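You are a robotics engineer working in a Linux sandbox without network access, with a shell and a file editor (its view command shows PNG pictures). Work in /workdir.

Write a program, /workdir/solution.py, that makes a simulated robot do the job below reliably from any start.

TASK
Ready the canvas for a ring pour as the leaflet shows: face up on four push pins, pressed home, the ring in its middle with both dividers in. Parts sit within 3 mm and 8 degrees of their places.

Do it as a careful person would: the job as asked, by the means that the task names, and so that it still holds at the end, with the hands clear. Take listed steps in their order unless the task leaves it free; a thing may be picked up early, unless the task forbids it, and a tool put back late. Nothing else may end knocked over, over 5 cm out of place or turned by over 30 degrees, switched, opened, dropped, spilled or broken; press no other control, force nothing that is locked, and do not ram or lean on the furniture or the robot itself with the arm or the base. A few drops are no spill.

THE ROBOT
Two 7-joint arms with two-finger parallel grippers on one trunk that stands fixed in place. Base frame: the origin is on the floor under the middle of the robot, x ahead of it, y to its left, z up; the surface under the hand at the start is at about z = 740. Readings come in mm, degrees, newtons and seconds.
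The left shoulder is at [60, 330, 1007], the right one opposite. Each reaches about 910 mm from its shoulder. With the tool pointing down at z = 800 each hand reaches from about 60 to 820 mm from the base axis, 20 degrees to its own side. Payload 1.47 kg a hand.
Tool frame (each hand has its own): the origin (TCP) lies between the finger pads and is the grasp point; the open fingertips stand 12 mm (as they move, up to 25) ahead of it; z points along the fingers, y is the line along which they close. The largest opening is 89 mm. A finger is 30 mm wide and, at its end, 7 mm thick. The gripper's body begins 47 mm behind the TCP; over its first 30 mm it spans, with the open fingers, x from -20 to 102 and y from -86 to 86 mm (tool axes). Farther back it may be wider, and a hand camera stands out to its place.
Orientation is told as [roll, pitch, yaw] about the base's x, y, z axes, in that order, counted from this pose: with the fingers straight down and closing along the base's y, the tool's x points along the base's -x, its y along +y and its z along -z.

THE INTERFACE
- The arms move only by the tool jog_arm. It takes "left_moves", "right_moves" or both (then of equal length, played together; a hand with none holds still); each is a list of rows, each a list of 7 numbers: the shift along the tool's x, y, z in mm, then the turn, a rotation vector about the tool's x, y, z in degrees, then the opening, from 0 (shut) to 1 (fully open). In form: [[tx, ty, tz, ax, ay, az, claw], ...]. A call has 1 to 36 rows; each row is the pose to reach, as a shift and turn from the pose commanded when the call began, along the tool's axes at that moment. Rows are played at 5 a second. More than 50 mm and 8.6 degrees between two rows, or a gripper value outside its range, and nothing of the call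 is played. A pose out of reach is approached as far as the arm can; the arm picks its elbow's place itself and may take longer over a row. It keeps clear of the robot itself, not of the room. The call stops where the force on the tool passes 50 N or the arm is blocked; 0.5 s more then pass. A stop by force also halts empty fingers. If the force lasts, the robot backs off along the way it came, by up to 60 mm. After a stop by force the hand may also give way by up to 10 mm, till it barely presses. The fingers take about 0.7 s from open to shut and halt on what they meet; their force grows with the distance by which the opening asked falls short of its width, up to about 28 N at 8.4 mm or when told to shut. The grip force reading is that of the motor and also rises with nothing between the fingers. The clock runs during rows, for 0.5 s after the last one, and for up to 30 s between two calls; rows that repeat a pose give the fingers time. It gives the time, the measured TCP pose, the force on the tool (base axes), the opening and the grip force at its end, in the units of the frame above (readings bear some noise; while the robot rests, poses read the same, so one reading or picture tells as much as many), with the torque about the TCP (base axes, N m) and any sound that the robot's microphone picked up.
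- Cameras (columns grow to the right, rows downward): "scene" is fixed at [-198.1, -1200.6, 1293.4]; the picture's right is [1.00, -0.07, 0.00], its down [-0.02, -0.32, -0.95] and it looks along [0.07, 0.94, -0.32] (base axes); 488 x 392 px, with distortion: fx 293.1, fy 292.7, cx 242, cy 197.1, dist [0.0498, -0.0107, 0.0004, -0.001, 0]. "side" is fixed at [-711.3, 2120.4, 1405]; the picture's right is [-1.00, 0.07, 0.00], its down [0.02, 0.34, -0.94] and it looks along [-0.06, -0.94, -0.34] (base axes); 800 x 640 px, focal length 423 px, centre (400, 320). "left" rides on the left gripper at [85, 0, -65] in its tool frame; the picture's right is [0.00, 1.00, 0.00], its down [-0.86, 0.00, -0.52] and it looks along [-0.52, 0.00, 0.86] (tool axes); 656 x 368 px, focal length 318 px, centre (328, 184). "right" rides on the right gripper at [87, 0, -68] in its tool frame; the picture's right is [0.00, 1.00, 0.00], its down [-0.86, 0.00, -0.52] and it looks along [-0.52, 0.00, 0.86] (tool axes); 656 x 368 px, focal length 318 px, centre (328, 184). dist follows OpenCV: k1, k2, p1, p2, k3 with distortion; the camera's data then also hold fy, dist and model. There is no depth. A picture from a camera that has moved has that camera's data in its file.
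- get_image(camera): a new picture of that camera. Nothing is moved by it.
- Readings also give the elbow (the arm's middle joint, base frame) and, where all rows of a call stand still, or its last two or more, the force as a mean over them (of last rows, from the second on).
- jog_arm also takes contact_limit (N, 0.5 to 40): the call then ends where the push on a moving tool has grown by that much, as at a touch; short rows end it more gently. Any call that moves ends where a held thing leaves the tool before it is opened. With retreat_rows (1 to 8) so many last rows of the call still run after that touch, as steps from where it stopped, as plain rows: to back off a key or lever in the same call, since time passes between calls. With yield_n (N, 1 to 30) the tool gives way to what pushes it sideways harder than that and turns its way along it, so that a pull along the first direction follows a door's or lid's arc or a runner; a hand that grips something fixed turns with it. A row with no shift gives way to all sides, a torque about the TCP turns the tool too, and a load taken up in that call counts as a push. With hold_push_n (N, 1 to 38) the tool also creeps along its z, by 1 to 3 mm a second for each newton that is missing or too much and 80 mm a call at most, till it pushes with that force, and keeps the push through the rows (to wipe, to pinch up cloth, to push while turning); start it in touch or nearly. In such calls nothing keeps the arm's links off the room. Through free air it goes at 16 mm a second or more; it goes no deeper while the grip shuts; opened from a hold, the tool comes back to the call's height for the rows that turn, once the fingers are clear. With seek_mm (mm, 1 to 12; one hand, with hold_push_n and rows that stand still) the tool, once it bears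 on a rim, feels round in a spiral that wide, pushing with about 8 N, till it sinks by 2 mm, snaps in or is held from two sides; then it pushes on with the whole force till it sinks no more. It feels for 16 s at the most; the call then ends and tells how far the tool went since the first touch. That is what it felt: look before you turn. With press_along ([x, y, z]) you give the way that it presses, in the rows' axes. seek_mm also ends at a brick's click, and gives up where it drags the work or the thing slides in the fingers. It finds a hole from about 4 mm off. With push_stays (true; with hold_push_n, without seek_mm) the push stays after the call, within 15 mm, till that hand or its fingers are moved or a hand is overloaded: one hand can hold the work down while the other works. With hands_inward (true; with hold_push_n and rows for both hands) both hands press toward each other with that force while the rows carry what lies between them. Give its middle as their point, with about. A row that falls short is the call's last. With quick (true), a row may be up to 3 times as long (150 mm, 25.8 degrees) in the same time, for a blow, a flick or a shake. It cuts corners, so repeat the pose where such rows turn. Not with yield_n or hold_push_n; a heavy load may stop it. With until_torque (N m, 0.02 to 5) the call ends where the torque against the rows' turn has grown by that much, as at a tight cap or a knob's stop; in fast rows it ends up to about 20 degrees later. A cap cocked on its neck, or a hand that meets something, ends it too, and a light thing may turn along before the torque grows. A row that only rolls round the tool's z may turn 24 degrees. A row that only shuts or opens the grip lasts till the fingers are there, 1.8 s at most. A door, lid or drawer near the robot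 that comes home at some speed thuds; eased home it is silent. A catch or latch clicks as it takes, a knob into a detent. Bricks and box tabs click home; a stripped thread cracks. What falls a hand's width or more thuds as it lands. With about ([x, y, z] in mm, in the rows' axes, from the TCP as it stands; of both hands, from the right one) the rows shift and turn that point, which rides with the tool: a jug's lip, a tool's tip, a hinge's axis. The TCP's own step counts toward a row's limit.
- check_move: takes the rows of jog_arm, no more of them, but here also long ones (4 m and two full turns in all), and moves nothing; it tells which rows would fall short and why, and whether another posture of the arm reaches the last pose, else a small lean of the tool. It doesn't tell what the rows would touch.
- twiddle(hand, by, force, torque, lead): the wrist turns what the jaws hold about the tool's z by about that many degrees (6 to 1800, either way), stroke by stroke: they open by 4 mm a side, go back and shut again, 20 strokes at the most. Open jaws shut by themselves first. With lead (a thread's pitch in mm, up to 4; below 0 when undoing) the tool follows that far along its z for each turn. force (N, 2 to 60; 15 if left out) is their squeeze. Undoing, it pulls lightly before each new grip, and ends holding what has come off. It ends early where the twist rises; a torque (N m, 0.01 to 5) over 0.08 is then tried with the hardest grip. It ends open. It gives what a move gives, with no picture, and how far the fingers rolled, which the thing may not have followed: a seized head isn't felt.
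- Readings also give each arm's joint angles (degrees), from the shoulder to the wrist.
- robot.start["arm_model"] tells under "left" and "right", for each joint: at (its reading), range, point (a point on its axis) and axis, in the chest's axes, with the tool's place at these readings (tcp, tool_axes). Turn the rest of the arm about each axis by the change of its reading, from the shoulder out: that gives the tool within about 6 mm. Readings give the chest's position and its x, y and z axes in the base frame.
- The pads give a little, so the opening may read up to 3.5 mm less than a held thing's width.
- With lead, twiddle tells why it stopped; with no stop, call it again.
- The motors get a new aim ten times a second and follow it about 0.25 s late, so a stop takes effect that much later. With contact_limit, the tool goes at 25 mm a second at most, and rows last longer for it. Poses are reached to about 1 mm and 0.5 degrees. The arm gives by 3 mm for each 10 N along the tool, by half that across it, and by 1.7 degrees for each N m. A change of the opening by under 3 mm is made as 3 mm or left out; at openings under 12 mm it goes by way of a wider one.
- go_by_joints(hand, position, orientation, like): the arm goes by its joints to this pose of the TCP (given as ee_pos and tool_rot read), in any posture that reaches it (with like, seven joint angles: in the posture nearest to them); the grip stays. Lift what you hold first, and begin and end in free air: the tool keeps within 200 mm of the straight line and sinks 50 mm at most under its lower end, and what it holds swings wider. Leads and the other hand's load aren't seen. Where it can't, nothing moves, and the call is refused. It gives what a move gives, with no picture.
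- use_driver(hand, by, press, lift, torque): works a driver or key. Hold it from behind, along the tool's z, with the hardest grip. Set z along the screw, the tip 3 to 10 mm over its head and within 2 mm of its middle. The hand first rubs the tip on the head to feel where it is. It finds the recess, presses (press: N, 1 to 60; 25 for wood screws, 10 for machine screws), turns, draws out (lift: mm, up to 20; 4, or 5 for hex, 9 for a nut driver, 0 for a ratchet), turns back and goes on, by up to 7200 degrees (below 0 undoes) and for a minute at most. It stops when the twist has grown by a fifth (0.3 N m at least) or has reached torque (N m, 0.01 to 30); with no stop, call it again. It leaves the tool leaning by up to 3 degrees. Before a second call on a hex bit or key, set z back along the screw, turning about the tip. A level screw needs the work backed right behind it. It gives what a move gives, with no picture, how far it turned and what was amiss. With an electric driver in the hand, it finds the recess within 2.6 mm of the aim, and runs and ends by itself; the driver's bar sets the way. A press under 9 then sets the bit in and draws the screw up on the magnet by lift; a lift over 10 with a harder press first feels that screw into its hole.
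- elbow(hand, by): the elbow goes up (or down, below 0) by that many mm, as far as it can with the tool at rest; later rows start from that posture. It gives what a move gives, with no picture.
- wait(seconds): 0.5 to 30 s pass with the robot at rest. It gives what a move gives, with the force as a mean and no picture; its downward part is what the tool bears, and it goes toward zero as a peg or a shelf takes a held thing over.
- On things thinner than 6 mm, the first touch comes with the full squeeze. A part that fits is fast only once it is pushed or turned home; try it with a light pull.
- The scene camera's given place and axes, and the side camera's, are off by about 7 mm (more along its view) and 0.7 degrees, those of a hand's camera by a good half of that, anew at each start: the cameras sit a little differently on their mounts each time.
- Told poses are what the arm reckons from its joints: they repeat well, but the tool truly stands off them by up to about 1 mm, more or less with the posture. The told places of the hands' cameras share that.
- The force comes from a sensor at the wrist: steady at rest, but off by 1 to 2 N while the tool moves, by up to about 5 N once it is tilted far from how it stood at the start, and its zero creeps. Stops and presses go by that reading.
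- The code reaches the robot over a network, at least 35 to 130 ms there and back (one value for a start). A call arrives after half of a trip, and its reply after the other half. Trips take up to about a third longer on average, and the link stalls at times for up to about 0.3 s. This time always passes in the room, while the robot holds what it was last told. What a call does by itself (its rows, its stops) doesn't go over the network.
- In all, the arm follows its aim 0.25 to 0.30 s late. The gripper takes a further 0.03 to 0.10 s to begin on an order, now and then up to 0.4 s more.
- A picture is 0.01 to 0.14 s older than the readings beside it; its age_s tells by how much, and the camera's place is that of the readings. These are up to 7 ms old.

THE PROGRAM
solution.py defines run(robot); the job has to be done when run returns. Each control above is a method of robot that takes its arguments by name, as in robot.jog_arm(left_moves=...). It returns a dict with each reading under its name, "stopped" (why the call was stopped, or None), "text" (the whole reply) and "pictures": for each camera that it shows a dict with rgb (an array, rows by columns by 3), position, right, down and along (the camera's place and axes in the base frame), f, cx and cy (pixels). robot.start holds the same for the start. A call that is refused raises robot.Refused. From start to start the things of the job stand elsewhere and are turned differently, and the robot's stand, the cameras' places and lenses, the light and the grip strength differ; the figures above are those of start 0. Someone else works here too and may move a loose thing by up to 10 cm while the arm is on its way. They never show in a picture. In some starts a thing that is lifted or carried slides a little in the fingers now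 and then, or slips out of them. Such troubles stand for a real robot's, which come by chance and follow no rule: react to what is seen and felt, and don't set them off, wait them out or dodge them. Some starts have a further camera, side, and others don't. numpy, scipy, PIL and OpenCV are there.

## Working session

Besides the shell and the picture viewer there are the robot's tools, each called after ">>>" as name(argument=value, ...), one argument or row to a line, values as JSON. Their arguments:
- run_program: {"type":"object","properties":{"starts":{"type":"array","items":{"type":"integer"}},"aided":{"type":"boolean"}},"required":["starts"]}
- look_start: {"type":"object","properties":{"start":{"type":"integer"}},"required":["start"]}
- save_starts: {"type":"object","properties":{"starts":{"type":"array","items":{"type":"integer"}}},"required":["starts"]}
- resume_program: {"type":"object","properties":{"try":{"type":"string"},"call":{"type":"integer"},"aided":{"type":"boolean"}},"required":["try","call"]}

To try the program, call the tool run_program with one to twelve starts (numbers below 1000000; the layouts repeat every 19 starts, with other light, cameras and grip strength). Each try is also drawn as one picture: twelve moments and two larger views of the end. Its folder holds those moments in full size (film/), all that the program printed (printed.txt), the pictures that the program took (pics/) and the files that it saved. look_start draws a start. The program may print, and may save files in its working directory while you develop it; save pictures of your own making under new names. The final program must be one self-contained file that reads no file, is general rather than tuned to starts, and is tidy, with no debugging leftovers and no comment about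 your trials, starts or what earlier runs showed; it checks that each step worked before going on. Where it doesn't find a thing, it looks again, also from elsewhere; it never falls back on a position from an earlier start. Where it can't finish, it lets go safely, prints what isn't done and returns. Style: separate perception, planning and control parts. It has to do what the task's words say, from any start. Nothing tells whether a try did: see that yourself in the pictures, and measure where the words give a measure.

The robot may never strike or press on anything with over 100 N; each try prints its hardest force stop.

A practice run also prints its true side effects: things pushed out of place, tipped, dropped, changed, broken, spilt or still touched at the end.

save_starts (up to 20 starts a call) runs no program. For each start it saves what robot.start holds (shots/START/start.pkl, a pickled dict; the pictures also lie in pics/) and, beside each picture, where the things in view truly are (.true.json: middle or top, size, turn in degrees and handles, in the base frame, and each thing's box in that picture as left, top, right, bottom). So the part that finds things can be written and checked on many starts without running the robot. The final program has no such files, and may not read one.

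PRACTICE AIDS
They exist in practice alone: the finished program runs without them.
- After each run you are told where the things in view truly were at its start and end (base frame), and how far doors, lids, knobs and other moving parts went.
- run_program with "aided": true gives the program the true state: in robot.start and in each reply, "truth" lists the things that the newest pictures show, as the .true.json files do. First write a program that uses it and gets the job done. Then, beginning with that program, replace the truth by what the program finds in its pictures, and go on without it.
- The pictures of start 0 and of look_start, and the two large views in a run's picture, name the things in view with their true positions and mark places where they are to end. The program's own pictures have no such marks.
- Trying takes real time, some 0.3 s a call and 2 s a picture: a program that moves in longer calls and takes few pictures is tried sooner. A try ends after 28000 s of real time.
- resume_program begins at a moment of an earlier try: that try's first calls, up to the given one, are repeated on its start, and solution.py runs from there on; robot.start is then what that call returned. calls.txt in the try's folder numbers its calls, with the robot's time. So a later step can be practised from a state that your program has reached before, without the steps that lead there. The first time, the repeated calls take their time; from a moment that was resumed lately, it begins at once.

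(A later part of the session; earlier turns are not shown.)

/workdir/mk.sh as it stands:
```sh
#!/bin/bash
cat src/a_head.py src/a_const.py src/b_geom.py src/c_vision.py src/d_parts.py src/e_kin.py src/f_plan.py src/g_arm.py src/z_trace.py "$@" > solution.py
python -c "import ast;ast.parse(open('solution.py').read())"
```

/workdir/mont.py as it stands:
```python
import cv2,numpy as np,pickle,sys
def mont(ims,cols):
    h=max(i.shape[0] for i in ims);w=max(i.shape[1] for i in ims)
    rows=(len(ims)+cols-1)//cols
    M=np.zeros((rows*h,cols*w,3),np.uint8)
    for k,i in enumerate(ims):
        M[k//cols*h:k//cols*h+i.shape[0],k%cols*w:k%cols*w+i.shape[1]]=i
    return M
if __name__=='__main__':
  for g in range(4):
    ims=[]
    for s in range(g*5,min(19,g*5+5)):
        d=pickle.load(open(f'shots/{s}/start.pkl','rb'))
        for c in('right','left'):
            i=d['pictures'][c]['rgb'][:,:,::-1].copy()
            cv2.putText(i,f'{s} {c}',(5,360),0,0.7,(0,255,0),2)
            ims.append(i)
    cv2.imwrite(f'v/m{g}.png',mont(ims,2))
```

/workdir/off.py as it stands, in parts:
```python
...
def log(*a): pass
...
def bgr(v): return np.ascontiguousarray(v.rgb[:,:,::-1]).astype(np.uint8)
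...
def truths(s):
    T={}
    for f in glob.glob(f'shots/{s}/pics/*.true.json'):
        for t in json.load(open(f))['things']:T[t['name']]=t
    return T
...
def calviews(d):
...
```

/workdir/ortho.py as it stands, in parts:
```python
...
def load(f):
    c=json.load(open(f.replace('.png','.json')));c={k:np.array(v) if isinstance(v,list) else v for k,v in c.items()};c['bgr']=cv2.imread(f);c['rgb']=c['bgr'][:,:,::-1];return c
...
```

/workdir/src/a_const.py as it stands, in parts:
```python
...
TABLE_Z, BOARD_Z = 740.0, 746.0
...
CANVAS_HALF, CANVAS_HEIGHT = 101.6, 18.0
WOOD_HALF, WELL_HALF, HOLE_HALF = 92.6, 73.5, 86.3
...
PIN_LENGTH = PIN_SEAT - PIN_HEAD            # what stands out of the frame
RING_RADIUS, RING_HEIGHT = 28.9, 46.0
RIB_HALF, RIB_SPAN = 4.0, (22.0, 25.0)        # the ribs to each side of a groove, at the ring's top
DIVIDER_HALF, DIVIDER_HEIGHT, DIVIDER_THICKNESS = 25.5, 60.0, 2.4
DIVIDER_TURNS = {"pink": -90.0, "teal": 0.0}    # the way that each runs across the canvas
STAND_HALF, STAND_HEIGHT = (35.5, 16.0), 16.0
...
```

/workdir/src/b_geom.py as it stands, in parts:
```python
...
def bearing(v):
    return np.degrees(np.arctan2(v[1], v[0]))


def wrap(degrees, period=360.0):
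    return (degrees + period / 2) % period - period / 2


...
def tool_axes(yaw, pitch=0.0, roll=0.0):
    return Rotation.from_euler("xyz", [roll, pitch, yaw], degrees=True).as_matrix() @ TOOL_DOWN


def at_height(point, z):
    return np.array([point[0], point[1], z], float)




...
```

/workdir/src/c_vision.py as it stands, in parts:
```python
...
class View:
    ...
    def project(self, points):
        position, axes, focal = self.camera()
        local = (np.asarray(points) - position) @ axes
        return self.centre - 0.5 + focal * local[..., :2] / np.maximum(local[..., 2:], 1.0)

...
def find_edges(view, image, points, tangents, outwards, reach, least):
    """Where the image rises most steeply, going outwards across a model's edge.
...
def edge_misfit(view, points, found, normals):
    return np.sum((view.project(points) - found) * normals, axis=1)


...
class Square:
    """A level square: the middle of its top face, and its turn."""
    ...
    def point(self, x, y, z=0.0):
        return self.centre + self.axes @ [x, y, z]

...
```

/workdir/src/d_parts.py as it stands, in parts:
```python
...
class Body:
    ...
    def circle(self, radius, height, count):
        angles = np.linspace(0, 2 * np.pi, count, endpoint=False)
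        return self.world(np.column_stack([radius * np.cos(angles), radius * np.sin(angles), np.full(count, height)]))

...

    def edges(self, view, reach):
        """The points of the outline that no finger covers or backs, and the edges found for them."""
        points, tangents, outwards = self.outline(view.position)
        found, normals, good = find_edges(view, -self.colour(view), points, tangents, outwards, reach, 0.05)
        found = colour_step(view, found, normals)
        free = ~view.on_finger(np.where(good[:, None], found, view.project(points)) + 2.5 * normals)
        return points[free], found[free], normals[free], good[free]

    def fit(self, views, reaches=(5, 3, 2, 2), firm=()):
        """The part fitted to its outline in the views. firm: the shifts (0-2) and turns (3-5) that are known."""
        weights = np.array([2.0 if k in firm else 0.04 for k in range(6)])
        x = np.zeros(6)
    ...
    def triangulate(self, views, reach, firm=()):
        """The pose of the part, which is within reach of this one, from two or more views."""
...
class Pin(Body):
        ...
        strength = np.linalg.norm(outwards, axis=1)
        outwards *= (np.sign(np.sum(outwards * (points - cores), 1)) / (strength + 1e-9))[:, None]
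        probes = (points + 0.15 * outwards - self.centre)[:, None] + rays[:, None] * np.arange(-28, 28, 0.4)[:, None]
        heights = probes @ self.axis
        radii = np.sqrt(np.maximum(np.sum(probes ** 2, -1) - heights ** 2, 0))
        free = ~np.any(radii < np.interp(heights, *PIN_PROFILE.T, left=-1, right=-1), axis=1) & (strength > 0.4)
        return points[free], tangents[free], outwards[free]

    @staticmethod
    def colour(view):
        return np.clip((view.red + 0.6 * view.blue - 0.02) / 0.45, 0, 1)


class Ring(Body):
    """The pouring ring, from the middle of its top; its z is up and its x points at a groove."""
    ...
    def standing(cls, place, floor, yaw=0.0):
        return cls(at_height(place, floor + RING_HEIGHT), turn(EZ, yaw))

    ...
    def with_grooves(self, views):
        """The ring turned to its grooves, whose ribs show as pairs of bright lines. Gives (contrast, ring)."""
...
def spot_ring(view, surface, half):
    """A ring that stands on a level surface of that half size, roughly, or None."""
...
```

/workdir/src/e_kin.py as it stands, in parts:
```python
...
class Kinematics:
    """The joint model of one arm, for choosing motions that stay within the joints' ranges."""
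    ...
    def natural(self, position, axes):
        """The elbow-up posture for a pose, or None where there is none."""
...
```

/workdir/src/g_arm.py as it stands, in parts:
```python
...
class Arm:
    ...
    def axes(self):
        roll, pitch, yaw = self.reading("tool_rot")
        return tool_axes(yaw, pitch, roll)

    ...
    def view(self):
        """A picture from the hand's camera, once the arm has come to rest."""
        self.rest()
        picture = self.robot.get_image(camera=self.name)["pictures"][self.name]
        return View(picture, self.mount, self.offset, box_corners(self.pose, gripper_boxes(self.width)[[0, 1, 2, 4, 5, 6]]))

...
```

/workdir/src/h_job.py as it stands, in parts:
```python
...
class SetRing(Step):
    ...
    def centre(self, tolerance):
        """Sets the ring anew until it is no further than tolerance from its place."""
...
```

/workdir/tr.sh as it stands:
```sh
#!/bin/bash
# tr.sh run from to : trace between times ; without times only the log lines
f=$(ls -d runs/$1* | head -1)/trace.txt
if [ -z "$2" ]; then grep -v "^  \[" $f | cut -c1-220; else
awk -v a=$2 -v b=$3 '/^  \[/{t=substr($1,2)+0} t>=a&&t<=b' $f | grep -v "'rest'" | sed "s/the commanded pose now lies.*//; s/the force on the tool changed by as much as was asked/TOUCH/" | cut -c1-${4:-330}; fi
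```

```bash
cd /workdir && for s in 1 2 5; do echo == $s; ./tr.sh 013_start$s | sed -n '/CHECKPOINT 6/,$p' | sed 's/np.float64//g' | grep -v "^canvas\|^plate" | cut -c1-150; done; cat off.py
```

```text
== 1
CHECKPOINT 6 752.5
spot ring 0.02389493 0.0 [387.66  30.54 832.05]
spot ring 0.6223438 0.3884196484996781 [ 340.3  -150.8   791.76]
ring [ 339.21 -151.48  790.13] 0.38 grooves 2.24 -13.125871558621174
ring error [-135.94 -232.95    4.08] -13.835013251326515
last look 0.8667296171188354 [ 1.06 -0.29 -0.57]
face [472.77  83.18 786.05] 0.7975194757236258 0.9305555555555556
ring [472.1   83.73 830.42] 0.93 grooves 1.89 0.7337212286934126
shown pink [[(0.0), (0.0)], [(0.0), (0.0)]] 0.0 [0. 0. 0.]
shown teal [[(0.0), (0.0)], [(0.0), (0.0)]] 0.0 [0. 0. 0.]
ring error [-0.67  0.56 44.37] -0.06379824703021342
CHECKPOINT 7 814.0
ring error [-0.67  0.56 44.37] -0.06379824703021342
held right [ 0.06 -0.3  14.1 ] [-0.01 -0.01  1.  ] change [-0.4  -0.3   0.58] [ 0.6  -0.37  1.  ] 0.77
ring [472.51  83.56 832.  ] 0.66 grooves 2.27 1.2347900018541844
off [ 0.63 -0.37 11.91] [-0.13 -0.11 -0.23]
short 1.7883258035508334
face [472.86  83.02 786.05] 0.7633511834646952 0.9305555555555556
ring [471.64  83.6  831.14] 0.88 grooves 2.24 2.019863593294782
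shown pink [[(1.0), (1.0)], [(1.0), (0.5)]] 0.3374495483582306 [-0.46 -0.07  1.6 ]
shown teal [[(0.0), (0.0)], [(0.0), (0.0)]] 0.0 [0. 0. 0.]
CHECKPOINT 8 890.8
ring error [-1.21  0.59 45.09] 1.256512409830087
held right [-18.77   0.67  14.37] [0. 0. 1.] change [-0.08  0.67  0.94] [-0.12  0.06 -1.82] 0.85
ring [471.59  83.79 831.68] 0.65 grooves 1.68 2.393427305013543
off [-0.23  0.56 -1.55] [0.07 0.34 0.32]
short 1.143585858039387
face [472.71  83.25 786.05] 0.7660704068915929 0.9305555555555556
ring [471.25  84.96 829.99] 0.87 grooves 0.26 8.931159567595405
shown pink [[(1.0), (0.875)], [(0.875), (0.375)]] 0.021815132385939698 [ 0.02  0.01 -4.79]
shown teal [[(0.625), (0.375)], [(1.0), (0.0)]] 0.09315949251231306 [ 0.13 -0.31  5.31]
MISS the teal divider wasn't seen in its grooves
spot ring 0.32143542 0.6427771790032539 [471.11  84.41 831.7 ]
face [472.78  83.27 786.05] 0.7978076080428059 0.9305555555555556
ring [471.52  84.73 830.97] 0.85 grooves 0.35 9.432942839705197
shown pink [[(1.0), (0.875)], [(0.875), (0.5)]] 0.022798436129972642 [ 0.06  0.01 -4.92]
shown teal [[(0.5), (0.5)], [(1.0), (0.0)]] 0.09227081752137203 [ 0.15 -0.26  6.49]
ring error [-1.24  1.48 44.92] 8.635135231662389
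last look 0.5703234672546387 [ 0.46  0.12 -0.28]
face [472.68  83.25 786.05] 0.7648910579163932 0.9305555555555556
ring [472.73  82.89 831.01] 0.86 grooves 0.66 -7.314996839602518
shown pink [[(1.0), (1.0)], [(1.0), (0.0)]] 0.14225586027598458 [0.23 0.13 1.97]
shown teal [[(1.0), (1.0)], [(1.0), (0.0)]] 0.36591207266854625 [0.2  0.47 1.64]
ring error [ 0.05 -0.36 44.96] -8.079887897518915
last look 0.5791557431221008 [ 0.46  0.13 -0.28]
face [473.02  83.17 786.05] 0.7936121787997482 0.9305555555555556
ring [473.86  83.66 831.  ] 0.87 grooves 0.81 0.9731738899269686
shown pink [[(1.0), (1.0)], [(1.0), (0.0)]] 0.14378634147023453 [0.02 0.01 2.36]
shown teal [[(1.0), (1.0)], [(1.0), (0.0)]] 0.37568810865061053 [0.14 0.44 1.25]
ring error [ 0.86  0.48 44.95] 0.17956171112722075
CHECKPOINT 9 1050.3
ring error [ 0.86  0.48 44.95] 0.17956171112722075
MISS a divider isn't in its grooves
spot ring 0.33122492 0.647473014446772 [473.36  83.64 831.7 ]
face [472.7   83.22 786.05] 0.7658899503714218 0.9305555555555556
ring [473.45  83.72 830.48] 0.87 grooves 0.02 0.8426157792773783
shown pink [[(1.0), (1.0)], [(1.0), (0.0)]] 0.3798766559095629 [0.26 0.04 2.32]
shown teal [[(1.0), (1.0)], [(1.0), (0.0)]] 0.4221541432984834 [0.29 0.5  1.35]
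ring error [ 0.75  0.5  44.43] 0.07672582890595692
CHECKPOINT 10 1074.8
   TRUTH primed canvas [473.0, 83.0, 777.0] -89.0 180 [768.0, 787.0]
   TRUTH pouring ring [474.0, 84.0, 809.0] 1.0 0 [786.0, 833.0]
   TRUTH pink divider [474.0, 84.0, 818.0] -89.0 0 [788.0, 848.0]
   TRUTH teal divider [474.0, 84.0, 818.0] 1.0 0 [788.0, 848.0]
   TRUTH push pin [386.0, 168.0, 762.0] 64.0 180 [746.0, 778.0]
   TRUTH push pin [560.0, -2.0, 762.0] 25.0 180 [746.0, 778.0]
   TRUTH push pin [388.0, -4.0, 762.0] 101.0 180 [746.0, 778.0]
   TRUTH push pin [558.0, 171.0, 762.0] 76.0 180 [746.0, 778.0]
== 2
CHECKPOINT 6 604.0
spot ring 0.017872619 0.0 [384.71  -9.76 832.05]
spot ring 0.5735974 0.513643411143234 [ 364.54 -224.13  791.7 ]
ring [ 364.46 -224.84  792.5 ] 0.68 grooves 2.41 8.072089781271888
ring error [-102.92 -258.46    6.45] 8.500911186460705
last look 0.8685029745101929 [ 0.87  0.23 -0.51]
face [469.84  32.82 786.05] -0.43571923172503135 0.9375
ring [469.88  32.47 830.73] 0.87 grooves 2.17 -1.4719982610643845
shown pink [[(0.0), (0.0)], [(0.0), (0.0)]] 0.0 [0. 0. 0.]
shown teal [[(0.0), (0.0)], [(0.0), (0.0)]] 0.0 [0. 0. 0.]
ring error [ 0.05 -0.35 44.68] -1.0362790293393545
CHECKPOINT 7 664.1
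ring error [ 0.05 -0.35 44.68] -1.0362790293393545
held right [ 0.41  0.05 13.65] [-0.01 -0.    1.  ] change [0.91 0.05 1.02] [ 0.25 -0.32  0.1 ] 0.9
ring [469.87  32.35 831.82] 0.7 grooves 2.64 -0.953309172407071
off [ 0.03  0.06 12.09] [0.02 0.05 0.15]
short 1.1084861613089743
face [469.71  32.83 786.05] -0.4582450057367249 0.9375
ring [470.26  32.85 831.39] 0.78 grooves 2.8 -0.5244481580910726
shown pink [[(1.0), (1.0)], [(1.0), (0.25)]] 0.2789003363852504 [0.06 0.04 1.82]
shown teal [[(0.0), (0.0)], [(0.0), (0.0)]] 0.0 [0. 0. 0.]
MISS the pink divider wasn't seen in its grooves
spot ring 0.6135643 0.5126621621165914 [469.18  32.01 831.68]
face [469.67  32.68 786.05] -0.45075159147156646 0.9375
ring [470.17  32.85 831.05] 0.82 grooves 2.17 -0.7879609453930024
shown pink [[(1.0), (1.0)], [(1.0), (0.25)]] 0.28846825796491216 [-0.19 -0.    1.55]
shown teal [[(0.0), (0.0)], [(0.0), (0.0)]] 0.0 [0. 0. 0.]
ring error [ 0.51  0.17 45.  ] -0.3372093539214376
MISS the pink divider wasn't found
spot ring 0.6178078 0.566751139296047 [470.    32.08 831.67]
face [469.64  32.8  786.05] -0.4392630269129715 0.9375
ring [470.21  32.89 831.08] 0.84 grooves 2.46 -0.21823822723781292
shown pink [[(1.0), (1.0)], [(1.0), (0.375)]] 0.30053931753130503 [-0.29  0.09  1.29]
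shown teal [[(0.0), (0.0)], [(0.0), (0.0)]] 0.0 [0. 0. 0.]
ring error [ 0.57  0.09 45.03] 0.2210247996751562
CHECKPOINT 8 800.5
ring error [ 0.57  0.09 45.03] 0.2210247996751562
held right [-17.94   0.42  14.06] [0. 0. 1.] change [0.39 0.42 0.57] [-0.19  0.28 -0.84] 0.85
ring [470.52  32.55 831.78] 0.7 grooves 1.56 -0.590497786698779
off [-0.9  -0.34 -1.52] [ 0.41 -0.09 -0.07]
short 1.0525020639272498
face [469.64  32.73 786.05] -0.4455015907267755 0.9375
ring [471.08  33.77 831.41] 0.83 grooves 1.41 -1.8192817628683917
shown pink [[(1.0), (1.0)], [(1.0), (0.0)]] 0.3575587186729545 [ 0.06 -0.15  2.28]
shown teal [[(1.0), (1.0)], [(1.0), (0.0)]] 0.3992607989018543 [-0.29  0.32  1.28]
CHECKPOINT 9 872.0
ring error [ 1.44  1.06 45.36] -1.3737801721416147
CHECKPOINT 10 873.1
   TRUTH primed canvas [469.0, 33.0, 777.0] -91.0 180 [768.0, 786.0]
   TRUTH pouring ring [471.0, 33.0, 809.0] 89.0 0 [786.0, 832.0]
   TRUTH pink divider [471.0, 33.0, 818.0] -91.0 0 [788.0, 848.0]
   TRUTH teal divider [470.0, 34.0, 818.0] -1.0 0 [787.0, 848.0]
   TRUTH push pin [556.0, 118.0, 762.0] 79.0 180 [746.0, 778.0]
   TRUTH push pin [384.0, 120.0, 762.0] 74.0 180 [746.0, 778.0]
   TRUTH push pin [382.0, -53.0, 762.0] 101.0 180 [746.0, 778.0]
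   TRUTH push pin [555.0, -54.0, 762.0] 77.0 180 [746.0, 778.0]
== 5
CHECKPOINT 6 686.5
spot ring 0.022858126 0.0 [ 387.38 -127.57  832.05]
spot ring 0.45187512 0.39003776186452743 [ 433.52 -277.29  791.85]
spot ring 0.021851275 0.0 [ 559.38 -131.57  832.05]
spot ring 0.46997154 0.47545271350463253 [ 432.62 -281.52  791.78]
ring [ 433.13 -279.24  792.32] 0.59 grooves 2.27 -62.19699478237693
ring error [ -41.52 -211.76    6.27] 27.08337174685029
last look 0.8803703784942627 [ 0.91  0.26 -0.55]
face [472.15 -67.17 786.05] 0.664793788423658 0.9236111111111112
ring [470.95 -66.09 829.87] 0.78 grooves 1.92 -88.72336122734208
shown pink [[(0.0), (0.0)], [(0.0), (0.0)]] 0.0 [0. 0. 0.]
shown teal [[(0.0), (0.0)], [(0.0), (0.0)]] 0.0 [0. 0. 0.]
ring error [-1.18  1.1  43.82] 0.6118449842342528
last look 0.9646348357200623 [-0.45 -0.13  0.28]
face [472.19 -67.1  786.05] 0.6489999437066253 0.9305555555555556
ring [473.41 -65.79 830.38] 0.79 grooves 2.19 -90.03022073894036
shown pink [[(0.0), (0.0)], [(0.0), (0.0)]] 0.0 [0. 0. 0.]
shown teal [[(0.0), (0.0)], [(0.0), (0.0)]] 0.0 [0. 0. 0.]
ring error [ 1.23  1.3  44.33] -0.6792206826469851
CHECKPOINT 7 776.1
ring error [ 1.23  1.3  44.33] -0.6792206826469851
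held right [ 0.44 -0.16 13.65] [-0.01 -0.01  1.  ] change [ 1.1  -0.16  0.42] [ 0.36 -0.38 -1.07] 0.89
ring [473.97 -65.95 832.14] 0.71 grooves 2.46 -90.36570248731519
off [ 0.47 -0.09 12.21] [ 0.08 -0.06 -0.16]
short 1.390772766858845
face [472.12 -67.14 786.05] 0.6598759749166186 0.9444444444444444
ring [473.22 -65.66 831.67] 0.75 grooves 3.13 -91.40988162657241
shown pink [[(1.0), (1.0)], [(1.0), (0.5)]] 0.3200607365527842 [-0.   -0.19  3.59]
shown teal [[(0.0), (0.0)], [(0.0), (0.0)]] 0.0 [0. 0. 0.]
MISS the pink divider wasn't seen in its grooves
spot ring 0.65229475 0.6148560052200981 [471.48 -66.44 831.67]
face [472.04 -67.09 786.05] 0.6677859755257155 0.9375
ring [472.97 -65.57 831.05] 0.77 grooves 2.75 -1.2280259589268467
shown pink [[(1.0), (1.0)], [(1.0), (0.375)]] 0.26721128759212526 [-0.19  0.    2.11]
shown teal [[(0.0), (0.0)], [(0.0), (0.0)]] 0.0 [0. 0. 0.]
ring error [ 0.95  1.51 45.  ] -1.89581193445256
MISS the pink divider wasn't found
spot ring 0.6652597 0.6038200913336079 [471.39 -66.65 831.67]
face [472.16 -67.13 786.05] 0.6752249715063979 0.9444444444444444
ring [473.11 -65.64 831.12] 0.76 grooves 2.61 -1.434322436427673
shown pink [[(1.0), (1.0)], [(1.0), (0.25)]] 0.26955959536688606 [-0.13 -0.02  2.46]
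shown teal [[(0.0), (0.0)], [(0.0), (0.0)]] 0.0 [0. 0. 0.]
ring error [ 0.97  1.48 45.07] -2.1095474079340732
MISS the pink divider wasn't found
spot ring 0.6682221 0.6345116204338959 [471.43 -66.42 831.67]
face [472.17 -67.15 786.05] 0.6621405867803889 0.9444444444444444
ring [473.17 -65.66 831.08] 0.72 grooves 2.51 -0.9459885415550624
shown pink [[(1.0), (1.0)], [(1.0), (0.5)]] 0.3057037407570452 [-0.27  0.03  2.08]
shown teal [[(0.0), (0.0)], [(0.0), (0.0)]] 0.0 [0. 0. 0.]
ring error [ 1.02  1.48 45.03] -1.6081291283354489
CHECKPOINT 8 943.1
ring error [ 1.02  1.48 45.03] -1.6081291283354489
held right [-17.52  -0.23  12.37] [-0.01  0.01  1.  ] change [ 1.34 -0.23 -0.02] [-0.35 -0.66 -1.05] 0.89
ring [473.44 -65.84 831.99] 0.65 grooves 1.25 -0.9860156851461214
off [ 0.45 -0.37 -2.79] [0.05 0.06 0.23]
short 1.6937304877931183
face [472.14 -66.95 786.05] 0.6319740760753517 0.9305555555555556
ring [473.01 -65.18 830.75] 0.83 grooves 1.62 -1.2448504879037974
shown pink [[(1.0), (1.0)], [(1.0), (0.0)]] 0.2772494061897225 [ 0.21 -0.14  2.5 ]
shown teal [[(1.0), (1.0)], [(1.0), (0.0)]] 0.4376360240069098 [-0.21 -0.12  1.22]
CHECKPOINT 9 1015.1
ring error [ 0.89  1.76 44.7 ] -1.8768245639791488
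last look 0.5908797979354858 [ 0.14 -0.52 -0.  ]
face [472.17 -67.14 786.05] 0.6366721843016939 0.9444444444444444
ring [471.82 -66.09 830.86] 0.8 grooves 0.92 1.1502239189679864
shown pink [[(1.0), (1.0)], [(1.0), (0.0)]] 0.2732844023764618 [0.19 0.   2.85]
shown teal [[(1.0), (1.0)], [(1.0), (0.0)]] 0.3800768236321241 [-0.25  0.19  0.73]
ring error [-0.33  1.06 44.81] 0.5135517346662937
MISS a divider isn't in its grooves
spot ring 0.32088244 0.6640199864672668 [470.35 -66.97 831.69]
face [472.13 -67.1  786.05] 0.6496707810099799 0.9375
ring [471.87 -65.95 831.1 ] 0.74 grooves 1.05 0.40565663094738175
shown pink [[(1.0), (1.0)], [(1.0), (0.0)]] 0.28805054825219384 [-0.04 -0.13  2.6 ]
shown teal [[(1.0), (1.0)], [(1.0), (0.0)]] 0.31851484919827 [-0.25  0.32 -0.19]
ring error [-0.25  1.15 45.05] -0.24401415006259697
MISS a divider isn't in its grooves
spot ring 0.34132516 0.6678442064313183 [470.17 -66.96 831.7 ]
face [472.13 -66.96 786.05] 0.6685720665637467 0.9444444444444444
ring [471.89 -65.89 831.2 ] 0.77 grooves 1.08 0.667651841200607
shown pink [[(1.0), (1.0)], [(1.0), (0.0)]] 0.28498159054535654 [ 0.03 -0.09  3.01]
shown teal [[(1.0), (1.0)], [(1.0), (0.0)]] 0.3154853399129046 [-0.27  0.2   0.5 ]
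ring error [-0.23  1.07 45.15] -0.000920225363138627
MISS a divider isn't in its grooves
spot ring 0.34672827 0.6639915861287672 [470.61 -66.66 831.72]
face [472.05 -67.04 786.05] 0.6725565836965423 0.9166666666666666
ring [471.63 -65.94 830.94] 0.77 grooves 1.26 0.5921526072225456
shown pink [[(1.0), (1.0)], [(1.0), (0.0)]] 0.2937498805015972 [ 0.11 -0.06  2.32]
shown teal [[(1.0), (1.0)], [(1.0), (0.0)]] 0.3300807716045132 [-0.28  0.32 -0.11]
ring error [-0.4   1.1  44.89] -0.08040397647399544
MISS a divider isn't in its grooves
spot ring 0.32878792 0.6229992915842026 [470.46 -66.8  831.7 ]
face [472.01 -67.12 786.05] 0.6014479929094997 0.8888888888888888
ring [471.6  -66.04 830.16] 0.8 grooves 0.12 8.602983952127026
shown pink [[(1.0), (1.0)], [(0.875), (0.375)]] 0.025032141903065585 [ 0.03  0.   -3.03]
shown teal [[(0.5), (0.375)], [(1.0), (0.0)]] 0.09976023005432026 [ 0.06 -0.4   5.4 ]
ring error [-0.4   1.09 44.11] 8.001535959217527
last look 0.5766331553459167 [0. 0. 0.]
face [471.96 -67.17 786.05] 0.6252208588019882 0.9166666666666666
ring [472.29 -67.6  830.68] 0.82 grooves 1.97 -7.2050265396724695
shown pink [[(1.0), (1.0)], [(1.0), (0.0)]] 0.29493398496504775 [0.06 0.05 2.52]
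shown teal [[(1.0), (1.0)], [(1.0), (0.0)]] 0.42346930940731725 [-0.12 -0.02  1.79]
ring error [ 0.32 -0.43 44.63] -7.830247398474455
last look 0.5906903743743896 [0. 0. 0.]
face [471.97 -67.08 786.05] 0.6420462982344927 0.9444444444444444
ring [471.57 -65.53 830.61] 0.75 grooves 0.07 1.8660149140667128
shown pink [[(1.0), (1.0)], [(1.0), (0.0)]] 0.24581034690687026 [0.01 0.03 2.64]
shown teal [[(1.0), (1.0)], [(1.0), (0.0)]] 0.31276560965877614 [-0.23  0.44  0.59]
ring error [-0.39  1.55 44.56] 1.22396861583222
MISS a divider isn't in its grooves
   TRUTH primed canvas [472.0, -67.0, 777.0] -90.0 180 [768.0, 786.0]
   TRUTH pouring ring [472.0, -66.0, 809.0] -179.0 0 [786.0, 832.0]
   TRUTH pink divider [471.0, -65.0, 818.0] -89.0 0 [788.0, 848.0]
   TRUTH teal divider [471.0, -65.0, 818.0] 1.0 0 [788.0, 848.0]
   TRUTH push pin [385.0, 19.0, 762.0] -175.0 180 [746.0, 778.0]
   TRUTH push pin [386.0, -153.0, 762.0] 80.0 180 [746.0, 778.0]
   TRUTH push pin [558.0, 20.0, 762.0] -130.0 180 [746.0, 778.0]
import json,glob,os,sys,time
for f in ['a_head','a_const','b_geom','c_vision','d_parts','d_ring','e_kin','f_plan']:
    if os.path.exists(f'/workdir/src/{f}.py'): exec(compile(open(f'/workdir/src/{f}.py').read(),f,'exec'))
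from mont import mont
def log(*a): pass
np.set_printoptions(suppress=True,linewidth=200,precision=2)
def loadpic(f):
    c=json.load(open(f.replace('.png','.json')));c['rgb']=cv2.imread(f)[:,:,::-1].copy();return c
def runviews(d,mounts=None):
    mounts=mounts or {'left':Mount(),'right':Mount()}
    out=[]
    for f in sorted(glob.glob(d+'/pics/*.png')):
        n=f.split('_')[-1][:-4]
        if n in mounts and not f.split('/')[-1].startswith('000'):
            v=View(loadpic(f),mounts[n]);v.name=f.split('/')[-1];out.append(v)
    return out,mounts
def bgr(v): return np.ascontiguousarray(v.rgb[:,:,::-1]).astype(np.uint8)
def calib(V,k0=2,n=5):
    sq=max((spot_frame(v) for v in V[:2]),key=lambda m:m[0])[1];out={}
    for nm,vs in (('left',V[k0:k0+n]),('right',V[k0+n:k0+2*n])):
        out[nm],sh=fit_square(vs,sq,frame_edges,(9,4,3),[vs[0].mount],(1,1,1,1));vs[0].mount.gains=white_balance(vs,out[nm])
    for v in V:
        sh=np.log(cv2.GaussianBlur(v.rgb,(0,0),0.7)*v.mount.gains+8);v.red=sh[...,0]-sh[...,1];v.blue=sh[...,2]-sh[...,1]
        v.told_position[2]-=out['left' if 'left' in v.name else 'right'].centre[2]-764
    return out
def drawpin(v,pin,sc=5,size=45):
    c=np.round(v.project(pin.middle)).astype(int)-size
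    im=cv2.warpAffine(bgr(v),np.float32([[sc,0,-sc*c[0]],[0,sc,-sc*c[1]]]),(int(2*size*sc),)*2,flags=cv2.INTER_CUBIC)
    im=(255*(im/255.)**.7).astype(np.uint8)
    pts,f,n,g=pin.edges(v,2)
    for p in v.project(pin.outline(v.position)[0]): cv2.circle(im,tuple(np.round((p-c)*sc).astype(int)),1,(0,255,0),-1)
    for p in f[g]: cv2.circle(im,tuple(np.round((p-c)*sc).astype(int)),1,(255,255,0),-1)
    if isinstance(pin,Pin): cv2.circle(im,tuple(np.round((v.project(pin.along(PIN_TIP))-c)*sc).astype(int)),3,(0,255,255),1)
    return im
def truths(s):
    T={}
    for f in glob.glob(f'shots/{s}/pics/*.true.json'):
        for t in json.load(open(f))['things']:T[t['name']]=t
    return T
import pickle
def calviews(d):
    c=pickle.load(open(d+'/cal.pkl','rb'));M={};O={}
    for n,(off,err,g) in zip(('left','right'),c[:2]):
        M[n]=Mount();M[n].error=err;M[n].gains=g;O[n]=off
    V={}
    for f in sorted(glob.glob(d+'/pics/*.png')):
        k,n=f.split('/')[-1][:-4].split('_')
        if n in M and int(k): V[int(k)]=View(loadpic(f),M[n],O[n])
    return V,Square(c[2],c[3])
```

```bash
cd /workdir && ls runs/013_start3/pics | tail -20 | tr '\n' ' '; echo; ls runs/013_start5/pics | tail -8 | tr '\n' ' '; cat mp.py crop.py; grep -n "get_image" runs/013_start3/calls.txt | tail -22
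```

```text
504_right.json 504_right.png 515_right.json 515_right.png 519_right.json 519_right.png 522_right.json 522_right.png 525_right.json 525_right.png 534_right.json 534_right.png 537_right.json 537_right.png 540_right.json 540_right.png 544_right.json 544_right.png 552_scene.json 552_scene.png 
824_right.json 824_right.png 839_right.json 839_right.png 842_right.json 842_right.png 849_scene.json 849_scene.png import sys,cv2,glob
from mont import mont
# usage: mp.py out cols scale rot files...
out,cols,sc,rot=sys.argv[1],int(sys.argv[2]),float(sys.argv[3]),int(sys.argv[4])
ims=[]
for f in sys.argv[5:]:
    i=cv2.imread(f)
    if rot:i=i[::-1,::-1]
    i=cv2.resize(i,None,fx=sc,fy=sc,interpolation=cv2.INTER_CUBIC)
    cv2.putText(i,f.split('/')[-1],(5,18),0,0.6,(0,255,0),1)
    ims.append(i)
cv2.imwrite(out,mont(ims,cols))
import sys,cv2,numpy as np
from mont import mont
# crop.py out cols  file,x0,y0,x1,y1,scale[,gamma] ...
ims=[]
for a in sys.argv[3:]:
    t=a.split(',');i=cv2.imread(t[0]);x0,y0,x1,y1=map(int,t[1:5]);s=float(t[5])
    i=i[y0:y1,x0:x1]
    if len(t)>6:i=(255*(i/255.)**float(t[6])).astype(np.uint8)
    ims.append(cv2.resize(i,None,fx=s,fy=s,interpolation=cv2.INTER_CUBIC))
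cv2.imwrite(sys.argv[1],mont(ims,int(sys.argv[2])))
403:403 657.9 s get_image
407:407 661.2 s get_image
410:410 664.4 s get_image
413:413 668.9 s get_image
416:416 675.6 s get_image
427:427 691.6 s get_image
430:430 694.8 s get_image
433:433 699.3 s get_image
436:436 706.0 s get_image
445:445 719.3 s get_image
448:448 722.5 s get_image
451:451 727.1 s get_image
454:454 733.8 s get_image
465:465 749.5 s get_image
468:468 752.8 s get_image
471:471 757.3 s get_image
474:474 764.0 s get_image
483:483 777.5 s get_image
486:486 780.7 s get_image
489:489 785.2 s get_image
492:492 792.0 s get_image
500:500 804.2 s get_image
```

```bash
cd /workdir && python mp.py v/a.png 2 1.0 0 runs/013_start3/pics/{519,522,525,540}_right.png runs/013_start5/pics/{839,842}_right.png; ls runs/013_start3/pics | wc -l
```

```text
160
```

View /workdir/v/a.png

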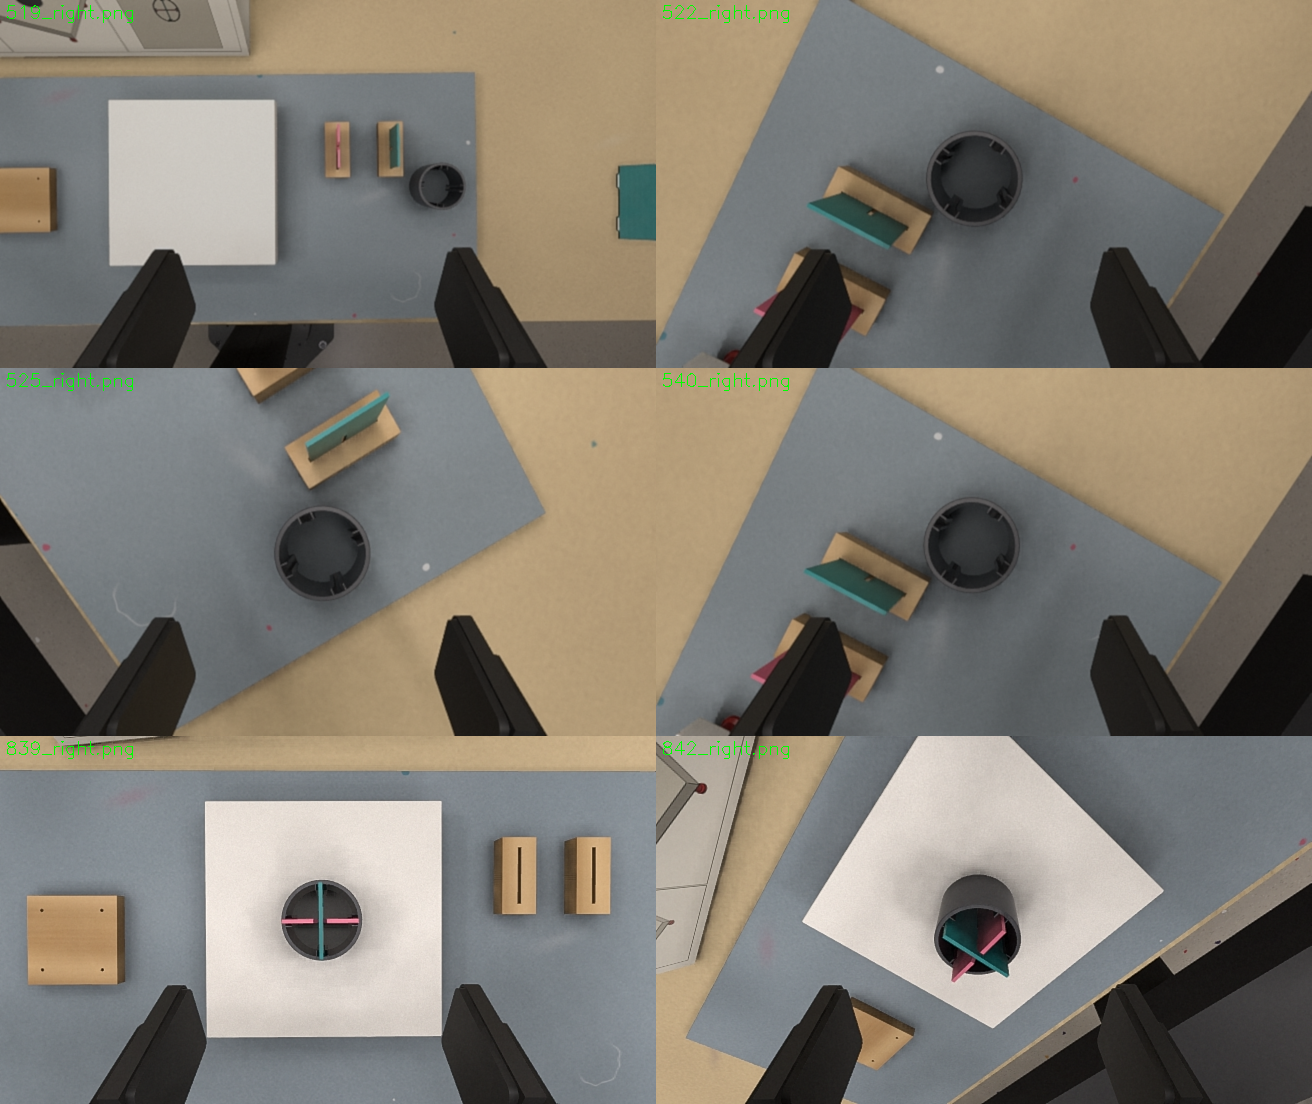

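```bash
cd /workdir && cat > t16.py <<'E'
from off import *
import re
def ringviews(d):
    V,_=calviews(d)
    return V
ims=[]
def zoom(v,p,sc=3,size=62):
    c=np.round(v.project(p)).astype(int)-size
    im=cv2.warpAffine(bgr(v),np.float32([[sc,0,-sc*c[0]],[0,sc,-sc*c[1]]]),(int(2*size*sc),)*2,flags=cv2.INTER_CUBIC)
    return (255*(im/255.)**.6).astype(np.uint8)
R={1:(340,-152),2:(364,-225),3:(459,-337),5:(433,-279),6:(558,-478)}
for s,p in R.items():
    V,_=calviews(f'runs/013_start{s}')
    P=np.array([*p,792.])
    ks=[k for k,v in V.items() if np.linalg.norm(v.position-P)<215 and np.linalg.norm(v.project(P)-v.centre)<60][:2]
    print(s,ks)
    for k in ks: ims.append(zoom(V[k],P))
cv2.imwrite('v/a.png',mont(ims,4))
E
python t16.py
```

```text
1 [523, 527]
2 [437, 442]
3 [461, 464]
5 [476, 479]
6 [410, 413]
```

View /workdir/v/a.png

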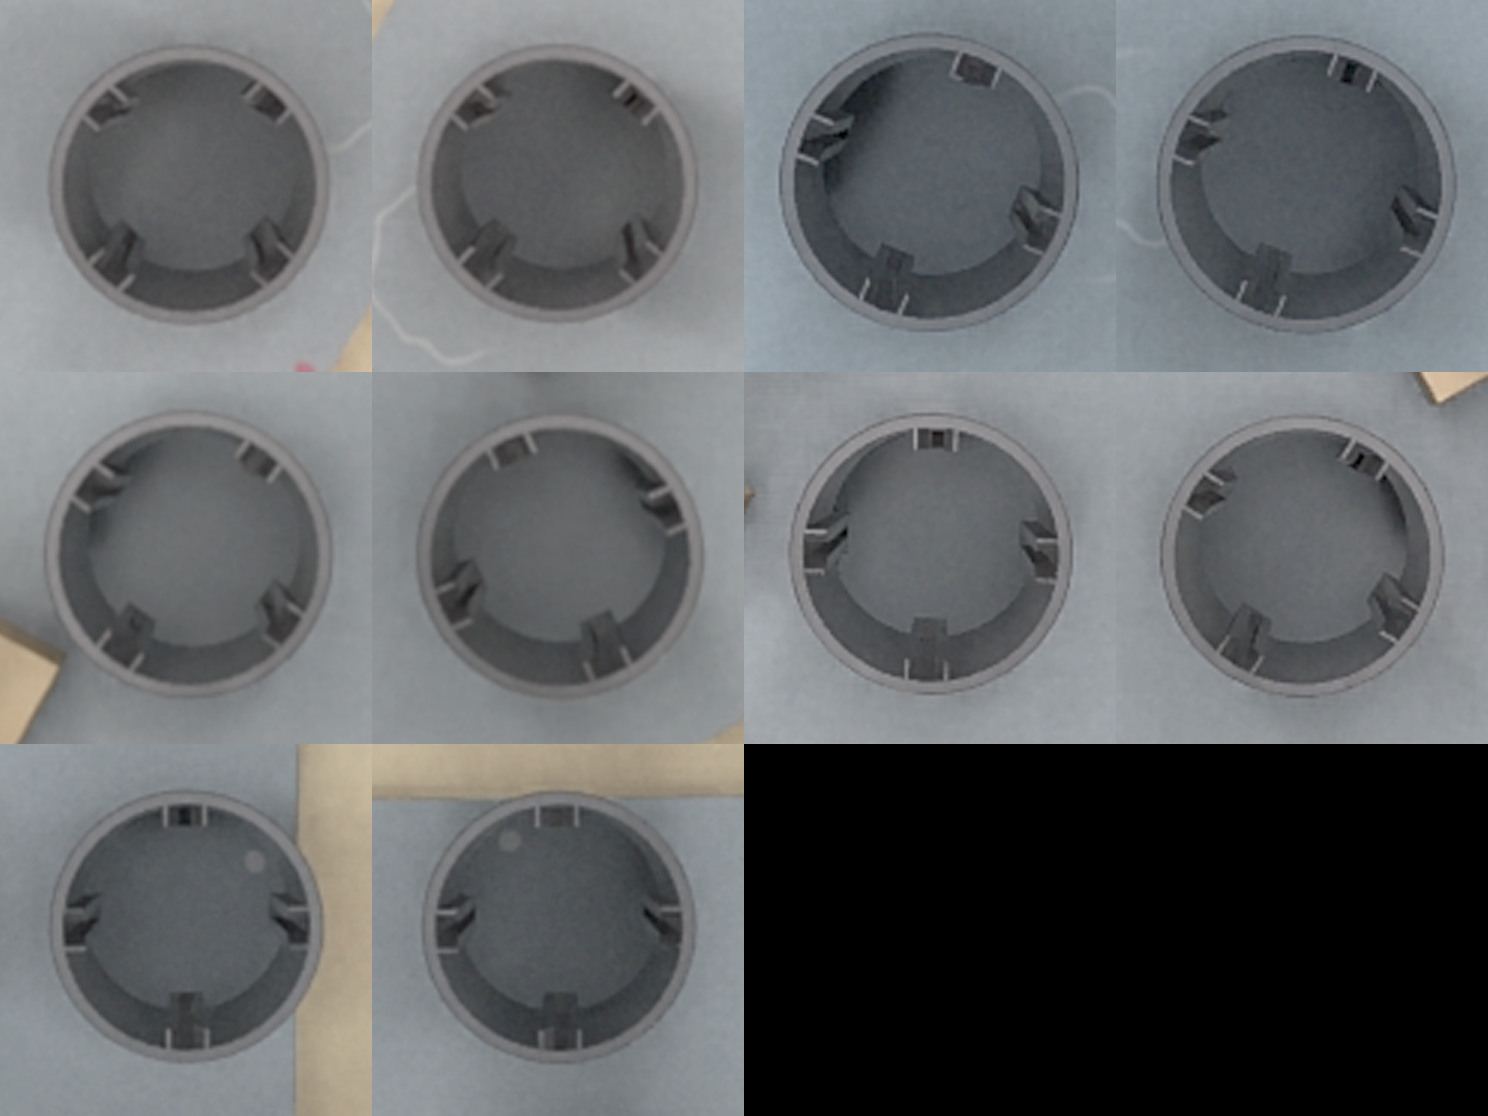

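```bash
cd /workdir && cat > t17.py <<'E'
from off import *
for s in range(19):
    st=pickle.load(open(f'shots/{s}/start.pkl','rb'));K=Kinematics(st,'right');T=truths(s)
    c=T['primed canvas'];sq=Square([*c['centre'][:2],764],c['yaw']+90)
    h=sq.point(HOLE_HALF,HOLE_HALF);o=[]
    for z in (800,845,880,950):
        q=K.natural(at_height(h,z),tool_axes(90))
        o.append(None if q is None else int(q[3]))
    b=T['canvas work board']
    print(s,c['centre'],h,o,'shoulder',K.points[0],'board near edge',b['centre'][0]-167.5)
print(K.limits)
E
python t17.py
```

```text
0 [422.0, -10.0, 755.0] [508.3  76.3 764. ] [93, 91, 89, 83] shoulder [  60. -330. 1007.] board near edge 232.5
1 [472.0, 90.0, 755.0] [558.3 176.3 764. ] [45, 41, 34, None] shoulder [  60. -330. 1007.] board near edge 282.5
2 [472.0, 40.0, 755.0] [558.3 126.3 764. ] [67, 64, 61, 51] shoulder [  60.1 -330.  1006.9] board near edge 282.5
3 [465.0, -21.0, 755.0] [549.78  66.79 764.  ] [84, 83, 81, 73] shoulder [  59.9 -330.1 1006.9] board near edge 275.5
4 [465.0, 82.0, 755.0] [552.79 166.78 764.  ] [54, 51, 46, None] shoulder [  60.03 -329.88 1007.1 ] board near edge 275.5
5 [472.0, -60.0, 755.0] [558.3  26.3 764. ] [90, 89, 87, 80] shoulder [  60.13 -330.08 1007.1 ] board near edge 282.5
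6 [516.0, -128.0, 755.0] [600.78 -40.21 764.  ] [90, 89, 86, 80] shoulder [  59.93 -329.98 1007.  ] board near edge 326.5
7 [470.0, 2.0, 755.0] [556.3  88.3 764. ] [78, 76, 74, 66] shoulder [  60.23 -329.88 1007.  ] board near edge 280.5
8 [414.0, -71.0, 755.0] [500.3  15.3 764. ] [106, 104, 102, 96] shoulder [  60.13 -329.88 1007.  ] board near edge 224.5
9 [513.0, -3.0, 755.0] [599.3  83.3 764. ] [65, 62, 59, 48] shoulder [  60.  -329.9 1006.9] board near edge 323.5
10 [466.0, -101.0, 755.0] [552.3 -14.7 764. ] [99, 97, 95, 89] shoulder [  60.23 -329.88 1007.2 ] board near edge 276.5
11 [463.0, -163.0, 755.0] [549.3 -76.7 764. ] [108, 107, 105, 99] shoulder [  60.03 -329.88 1006.9 ] board near edge 273.5
12 [422.0, -10.0, 755.0] [508.3  76.3 764. ] [93, 91, 89, 82] shoulder [  59.8 -330.  1006.9] board near edge 232.5
13 [472.0, -60.0, 755.0] [558.3  26.3 764. ] [90, 89, 87, 80] shoulder [  59.93 -329.88 1007.1 ] board near edge 282.5
14 [468.0, -75.0, 755.0] [552.78  12.79 764.  ] [94, 93, 91, 84] shoulder [  60.33 -329.78 1007.  ] board near edge 278.5
15 [461.0, 85.0, 755.0] [547.3 171.3 764. ] [54, 51, 46, None] shoulder [  60.  -330.1 1007. ] board near edge 271.5
16 [472.0, -60.0, 755.0] [558.3  26.3 764. ] [90, 89, 87, 80] shoulder [  60.13 -330.08 1006.9 ] board near edge 282.5
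17 [422.0, -10.0, 755.0] [508.3  76.3 764. ] [93, 91, 89, 83] shoulder [  60.13 -329.88 1007.  ] board near edge 232.5
18 [472.0, 90.0, 755.0] [558.3 176.3 764. ] [45, 41, 34, None] shoulder [  60.13 -330.18 1007.1 ] board near edge 282.5
[[-175.  175.]
 [-116.  118.]
 [-175.  175.]
 [  -3.  181.]
 [-175.  175.]
 [ -95.  178.]
 [-175.  175.]]
```

```bash
cd /workdir && cp -r src src_bak1 && python - <<'E'
def sub(f,a,b,n=1):
    s=open(f).read(); assert s.count(a)>=1,(f,a); open(f,'w').write(s.replace(a,b) if n==0 else s.replace(a,b,n))
sub('src/a_const.py',"RING_RADIUS, RING_HEIGHT = 28.9, 46.0","RING_RADIUS, RING_BORE, RING_HEIGHT = 28.9, 26.3, 46.0")
sub('src/a_const.py',"DIVIDER_TURNS =","DIVIDER_TOP = 61.6                          # how high it stands over the canvas when it is in\nDIVIDER_TURNS =")
sub('src/d_parts.py','''    @staticmethod
    def colour(view):
        shade = np.log((cv2''','''    def edges(self, view, reach):
        """On the white canvas, its outline; on the board, where that is faint, the inner edge of its lit rim."""
        if self.centre[2] > BOARD_Z + RING_HEIGHT + CANVAS_HEIGHT + 10:
            return super().edges(view, reach)
        outwards = self.circle(1.0, 0.0, 60) - self.centre
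        points = self.centre + RING_BORE * outwards
        return points, *find_edges(view, np.log(view.grey + 8), points, np.cross(self.axes[:, 2], outwards), outwards, reach, 0.03)

    @staticmethod
    def colour(view):
        shade = np.log((cv2''')
E
cat > t16.py <<'E'
from off import *
import off
R={1:(340,-152,-13),2:(364,-225,98),3:(459,-337,-6),5:(433,-279,-152),6:(558,-478,-179)}
for s,p in R.items():
    V,_=calviews(f'runs/013_start{s}')
    P=np.array([*p[:2],792.])
    ks=[k for k,v in V.items() if np.linalg.norm(v.position-P)<215 and np.linalg.norm(v.project(P)-v.centre)<60][:2]
    for b in (26.0,26.3,26.6):
        off.RING_BORE=b
        r=Ring.standing(P+[3,-2,0],746).triangulate([V[k] for k in ks],8,firm=(2,3,4))
        c,t=r.with_grooves([V[k] for k in ks])
        print(s,b,r.centre-P,round(r.support,2),round(c,2),wrap(bearing(t.axes[:,0])-p[2],90))
    off.RING_BORE=26.3
    off.log=print
    for k in range(ks[0]-8,ks[0]):
        if k in V: spot_ring(V[k],Square([P[0]-30,P[1]+200,746],0),np.array([200,380]))
    off.log=lambda *a:None
E
python t16.py
```

```text
1 26.0 [-0.43 -0.06 -0.33] 0.94 2.06 -0.1415284917433155
1 26.3 [-0.43 -0.07 -0.34] 0.94 2.05 -0.1969288523223014
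1 26.6 [-0.43 -0.07 -0.34] 0.94 2.05 -0.20153224415408744
spot ring 0.5157493 0.6019547441158462 [ 338.67 -152.78  791.81]
spot ring 0.62498397 0.5330509396869131 [ 338.97 -152.16  791.72]
2 26.0 [ 0.48  0.12 -0.03] 0.95 2.38 -0.009020881192242314
2 26.3 [ 0.49  0.12 -0.6 ] 0.98 2.28 -0.2505899142373522
2 26.6 [ 0.48  0.12 -0.6 ] 0.98 2.29 -0.1509715161418086
spot ring 0.58406794 0.8009660307319741 [ 364.28 -225.59  791.8 ]
spot ring 0.5680743 0.7823826053670844 [ 363.91 -225.33  791.75]
3 26.0 [-0.07 -0.32 -0.03] 0.93 2.27 -1.0129060901843374
3 26.3 [-0.07 -0.32 -0.02] 0.93 2.3 -0.8136735541172158
3 26.6 [-0.07 -0.32 -0.02] 0.93 2.31 -0.7628559710961795
spot ring 0.75483763 0.5920055937112781 [ 454.85 -337.31  791.77]
spot ring 0.54888594 0.5082053692682146 [ 457.35 -336.98  791.72]
5 26.0 [ 0.07 -0.25  0.15] 0.97 2.23 -0.40296974081348935
5 26.3 [ 0.06 -0.24 -0.06] 0.98 2.22 -0.035251478993586716
5 26.6 [ 0.06 -0.24 -0.07] 0.98 2.23 -0.13431994313708628
spot ring 0.45165467 0.7851263144829267 [ 433.39 -279.76  791.76]
spot ring 0.46995676 0.7354787738360516 [ 432.1  -279.82  791.75]
6 26.0 [ 0.12 -0.27  0.07] 0.98 2.17 0.22988750803230573
6 26.3 [ 0.12 -0.27  0.08] 0.98 2.18 0.26584804370415327
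6 26.6 [ 0.12 -0.27  0.08] 0.98 2.16 0.09487950551260838
spot ring 0.77612364 0.8074442492872164 [ 558.54 -479.85  791.89]
spot ring 0.7047758 0.7278791436213365 [ 558.06 -478.77  791.77]
```

```bash
cd /workdir && cat > t16b.py <<'E'
from off import *
import off
V,_=calviews('runs/013_start5');P=np.array([433,-279,792.])
for b in (25,25.5,26.0,26.3,26.6,27,27.5):
    off.RING_BORE=b
    r=Ring.standing(P,746).fit([V[476],V[479]],firm=(2,3,4))
    p,f,n,g=r.edges(V[476],3)
    print(b,r.centre,r.support,np.median(edge_misfit(V[476],p,f,n)[g]),g.sum(),np.linalg.norm(p[0]-r.centre))
E
python t16b.py; grep -n "RING_BORE" src/*.py
```

```text
25 [ 431.88 -279.06  792.33] 0.364004342249065 -0.7675770894016076 51 25.000000000000075
25.5 [ 433.18 -279.27  793.7 ] 0.6427828991131256 -0.4816357649236154 60 25.500000000000483
26.0 [ 433.07 -279.24  792.14] 0.9712737062433222 -0.03328134823315099 60 26.000000000000316
26.3 [ 433.05 -279.24  791.93] 0.9770624454242312 0.37851093991827534 60 26.300000000000214
26.6 [ 433.06 -279.24  791.94] 0.9761532502137699 0.8672318277281292 60 26.60000000000046
27 [ 433.06 -279.25  791.91] 0.9725652255445625 1.5026262498504408 60 27.000000000000345
27.5 [ 433. -279.  792.] 0.0006794468484856175 2.412933789235001 60 27.5
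src/a_const.py:13:RING_RADIUS, RING_BORE, RING_HEIGHT = 28.9, 26.3, 46.0
src/d_parts.py:187:        points = self.centre + RING_BORE * outwards
```

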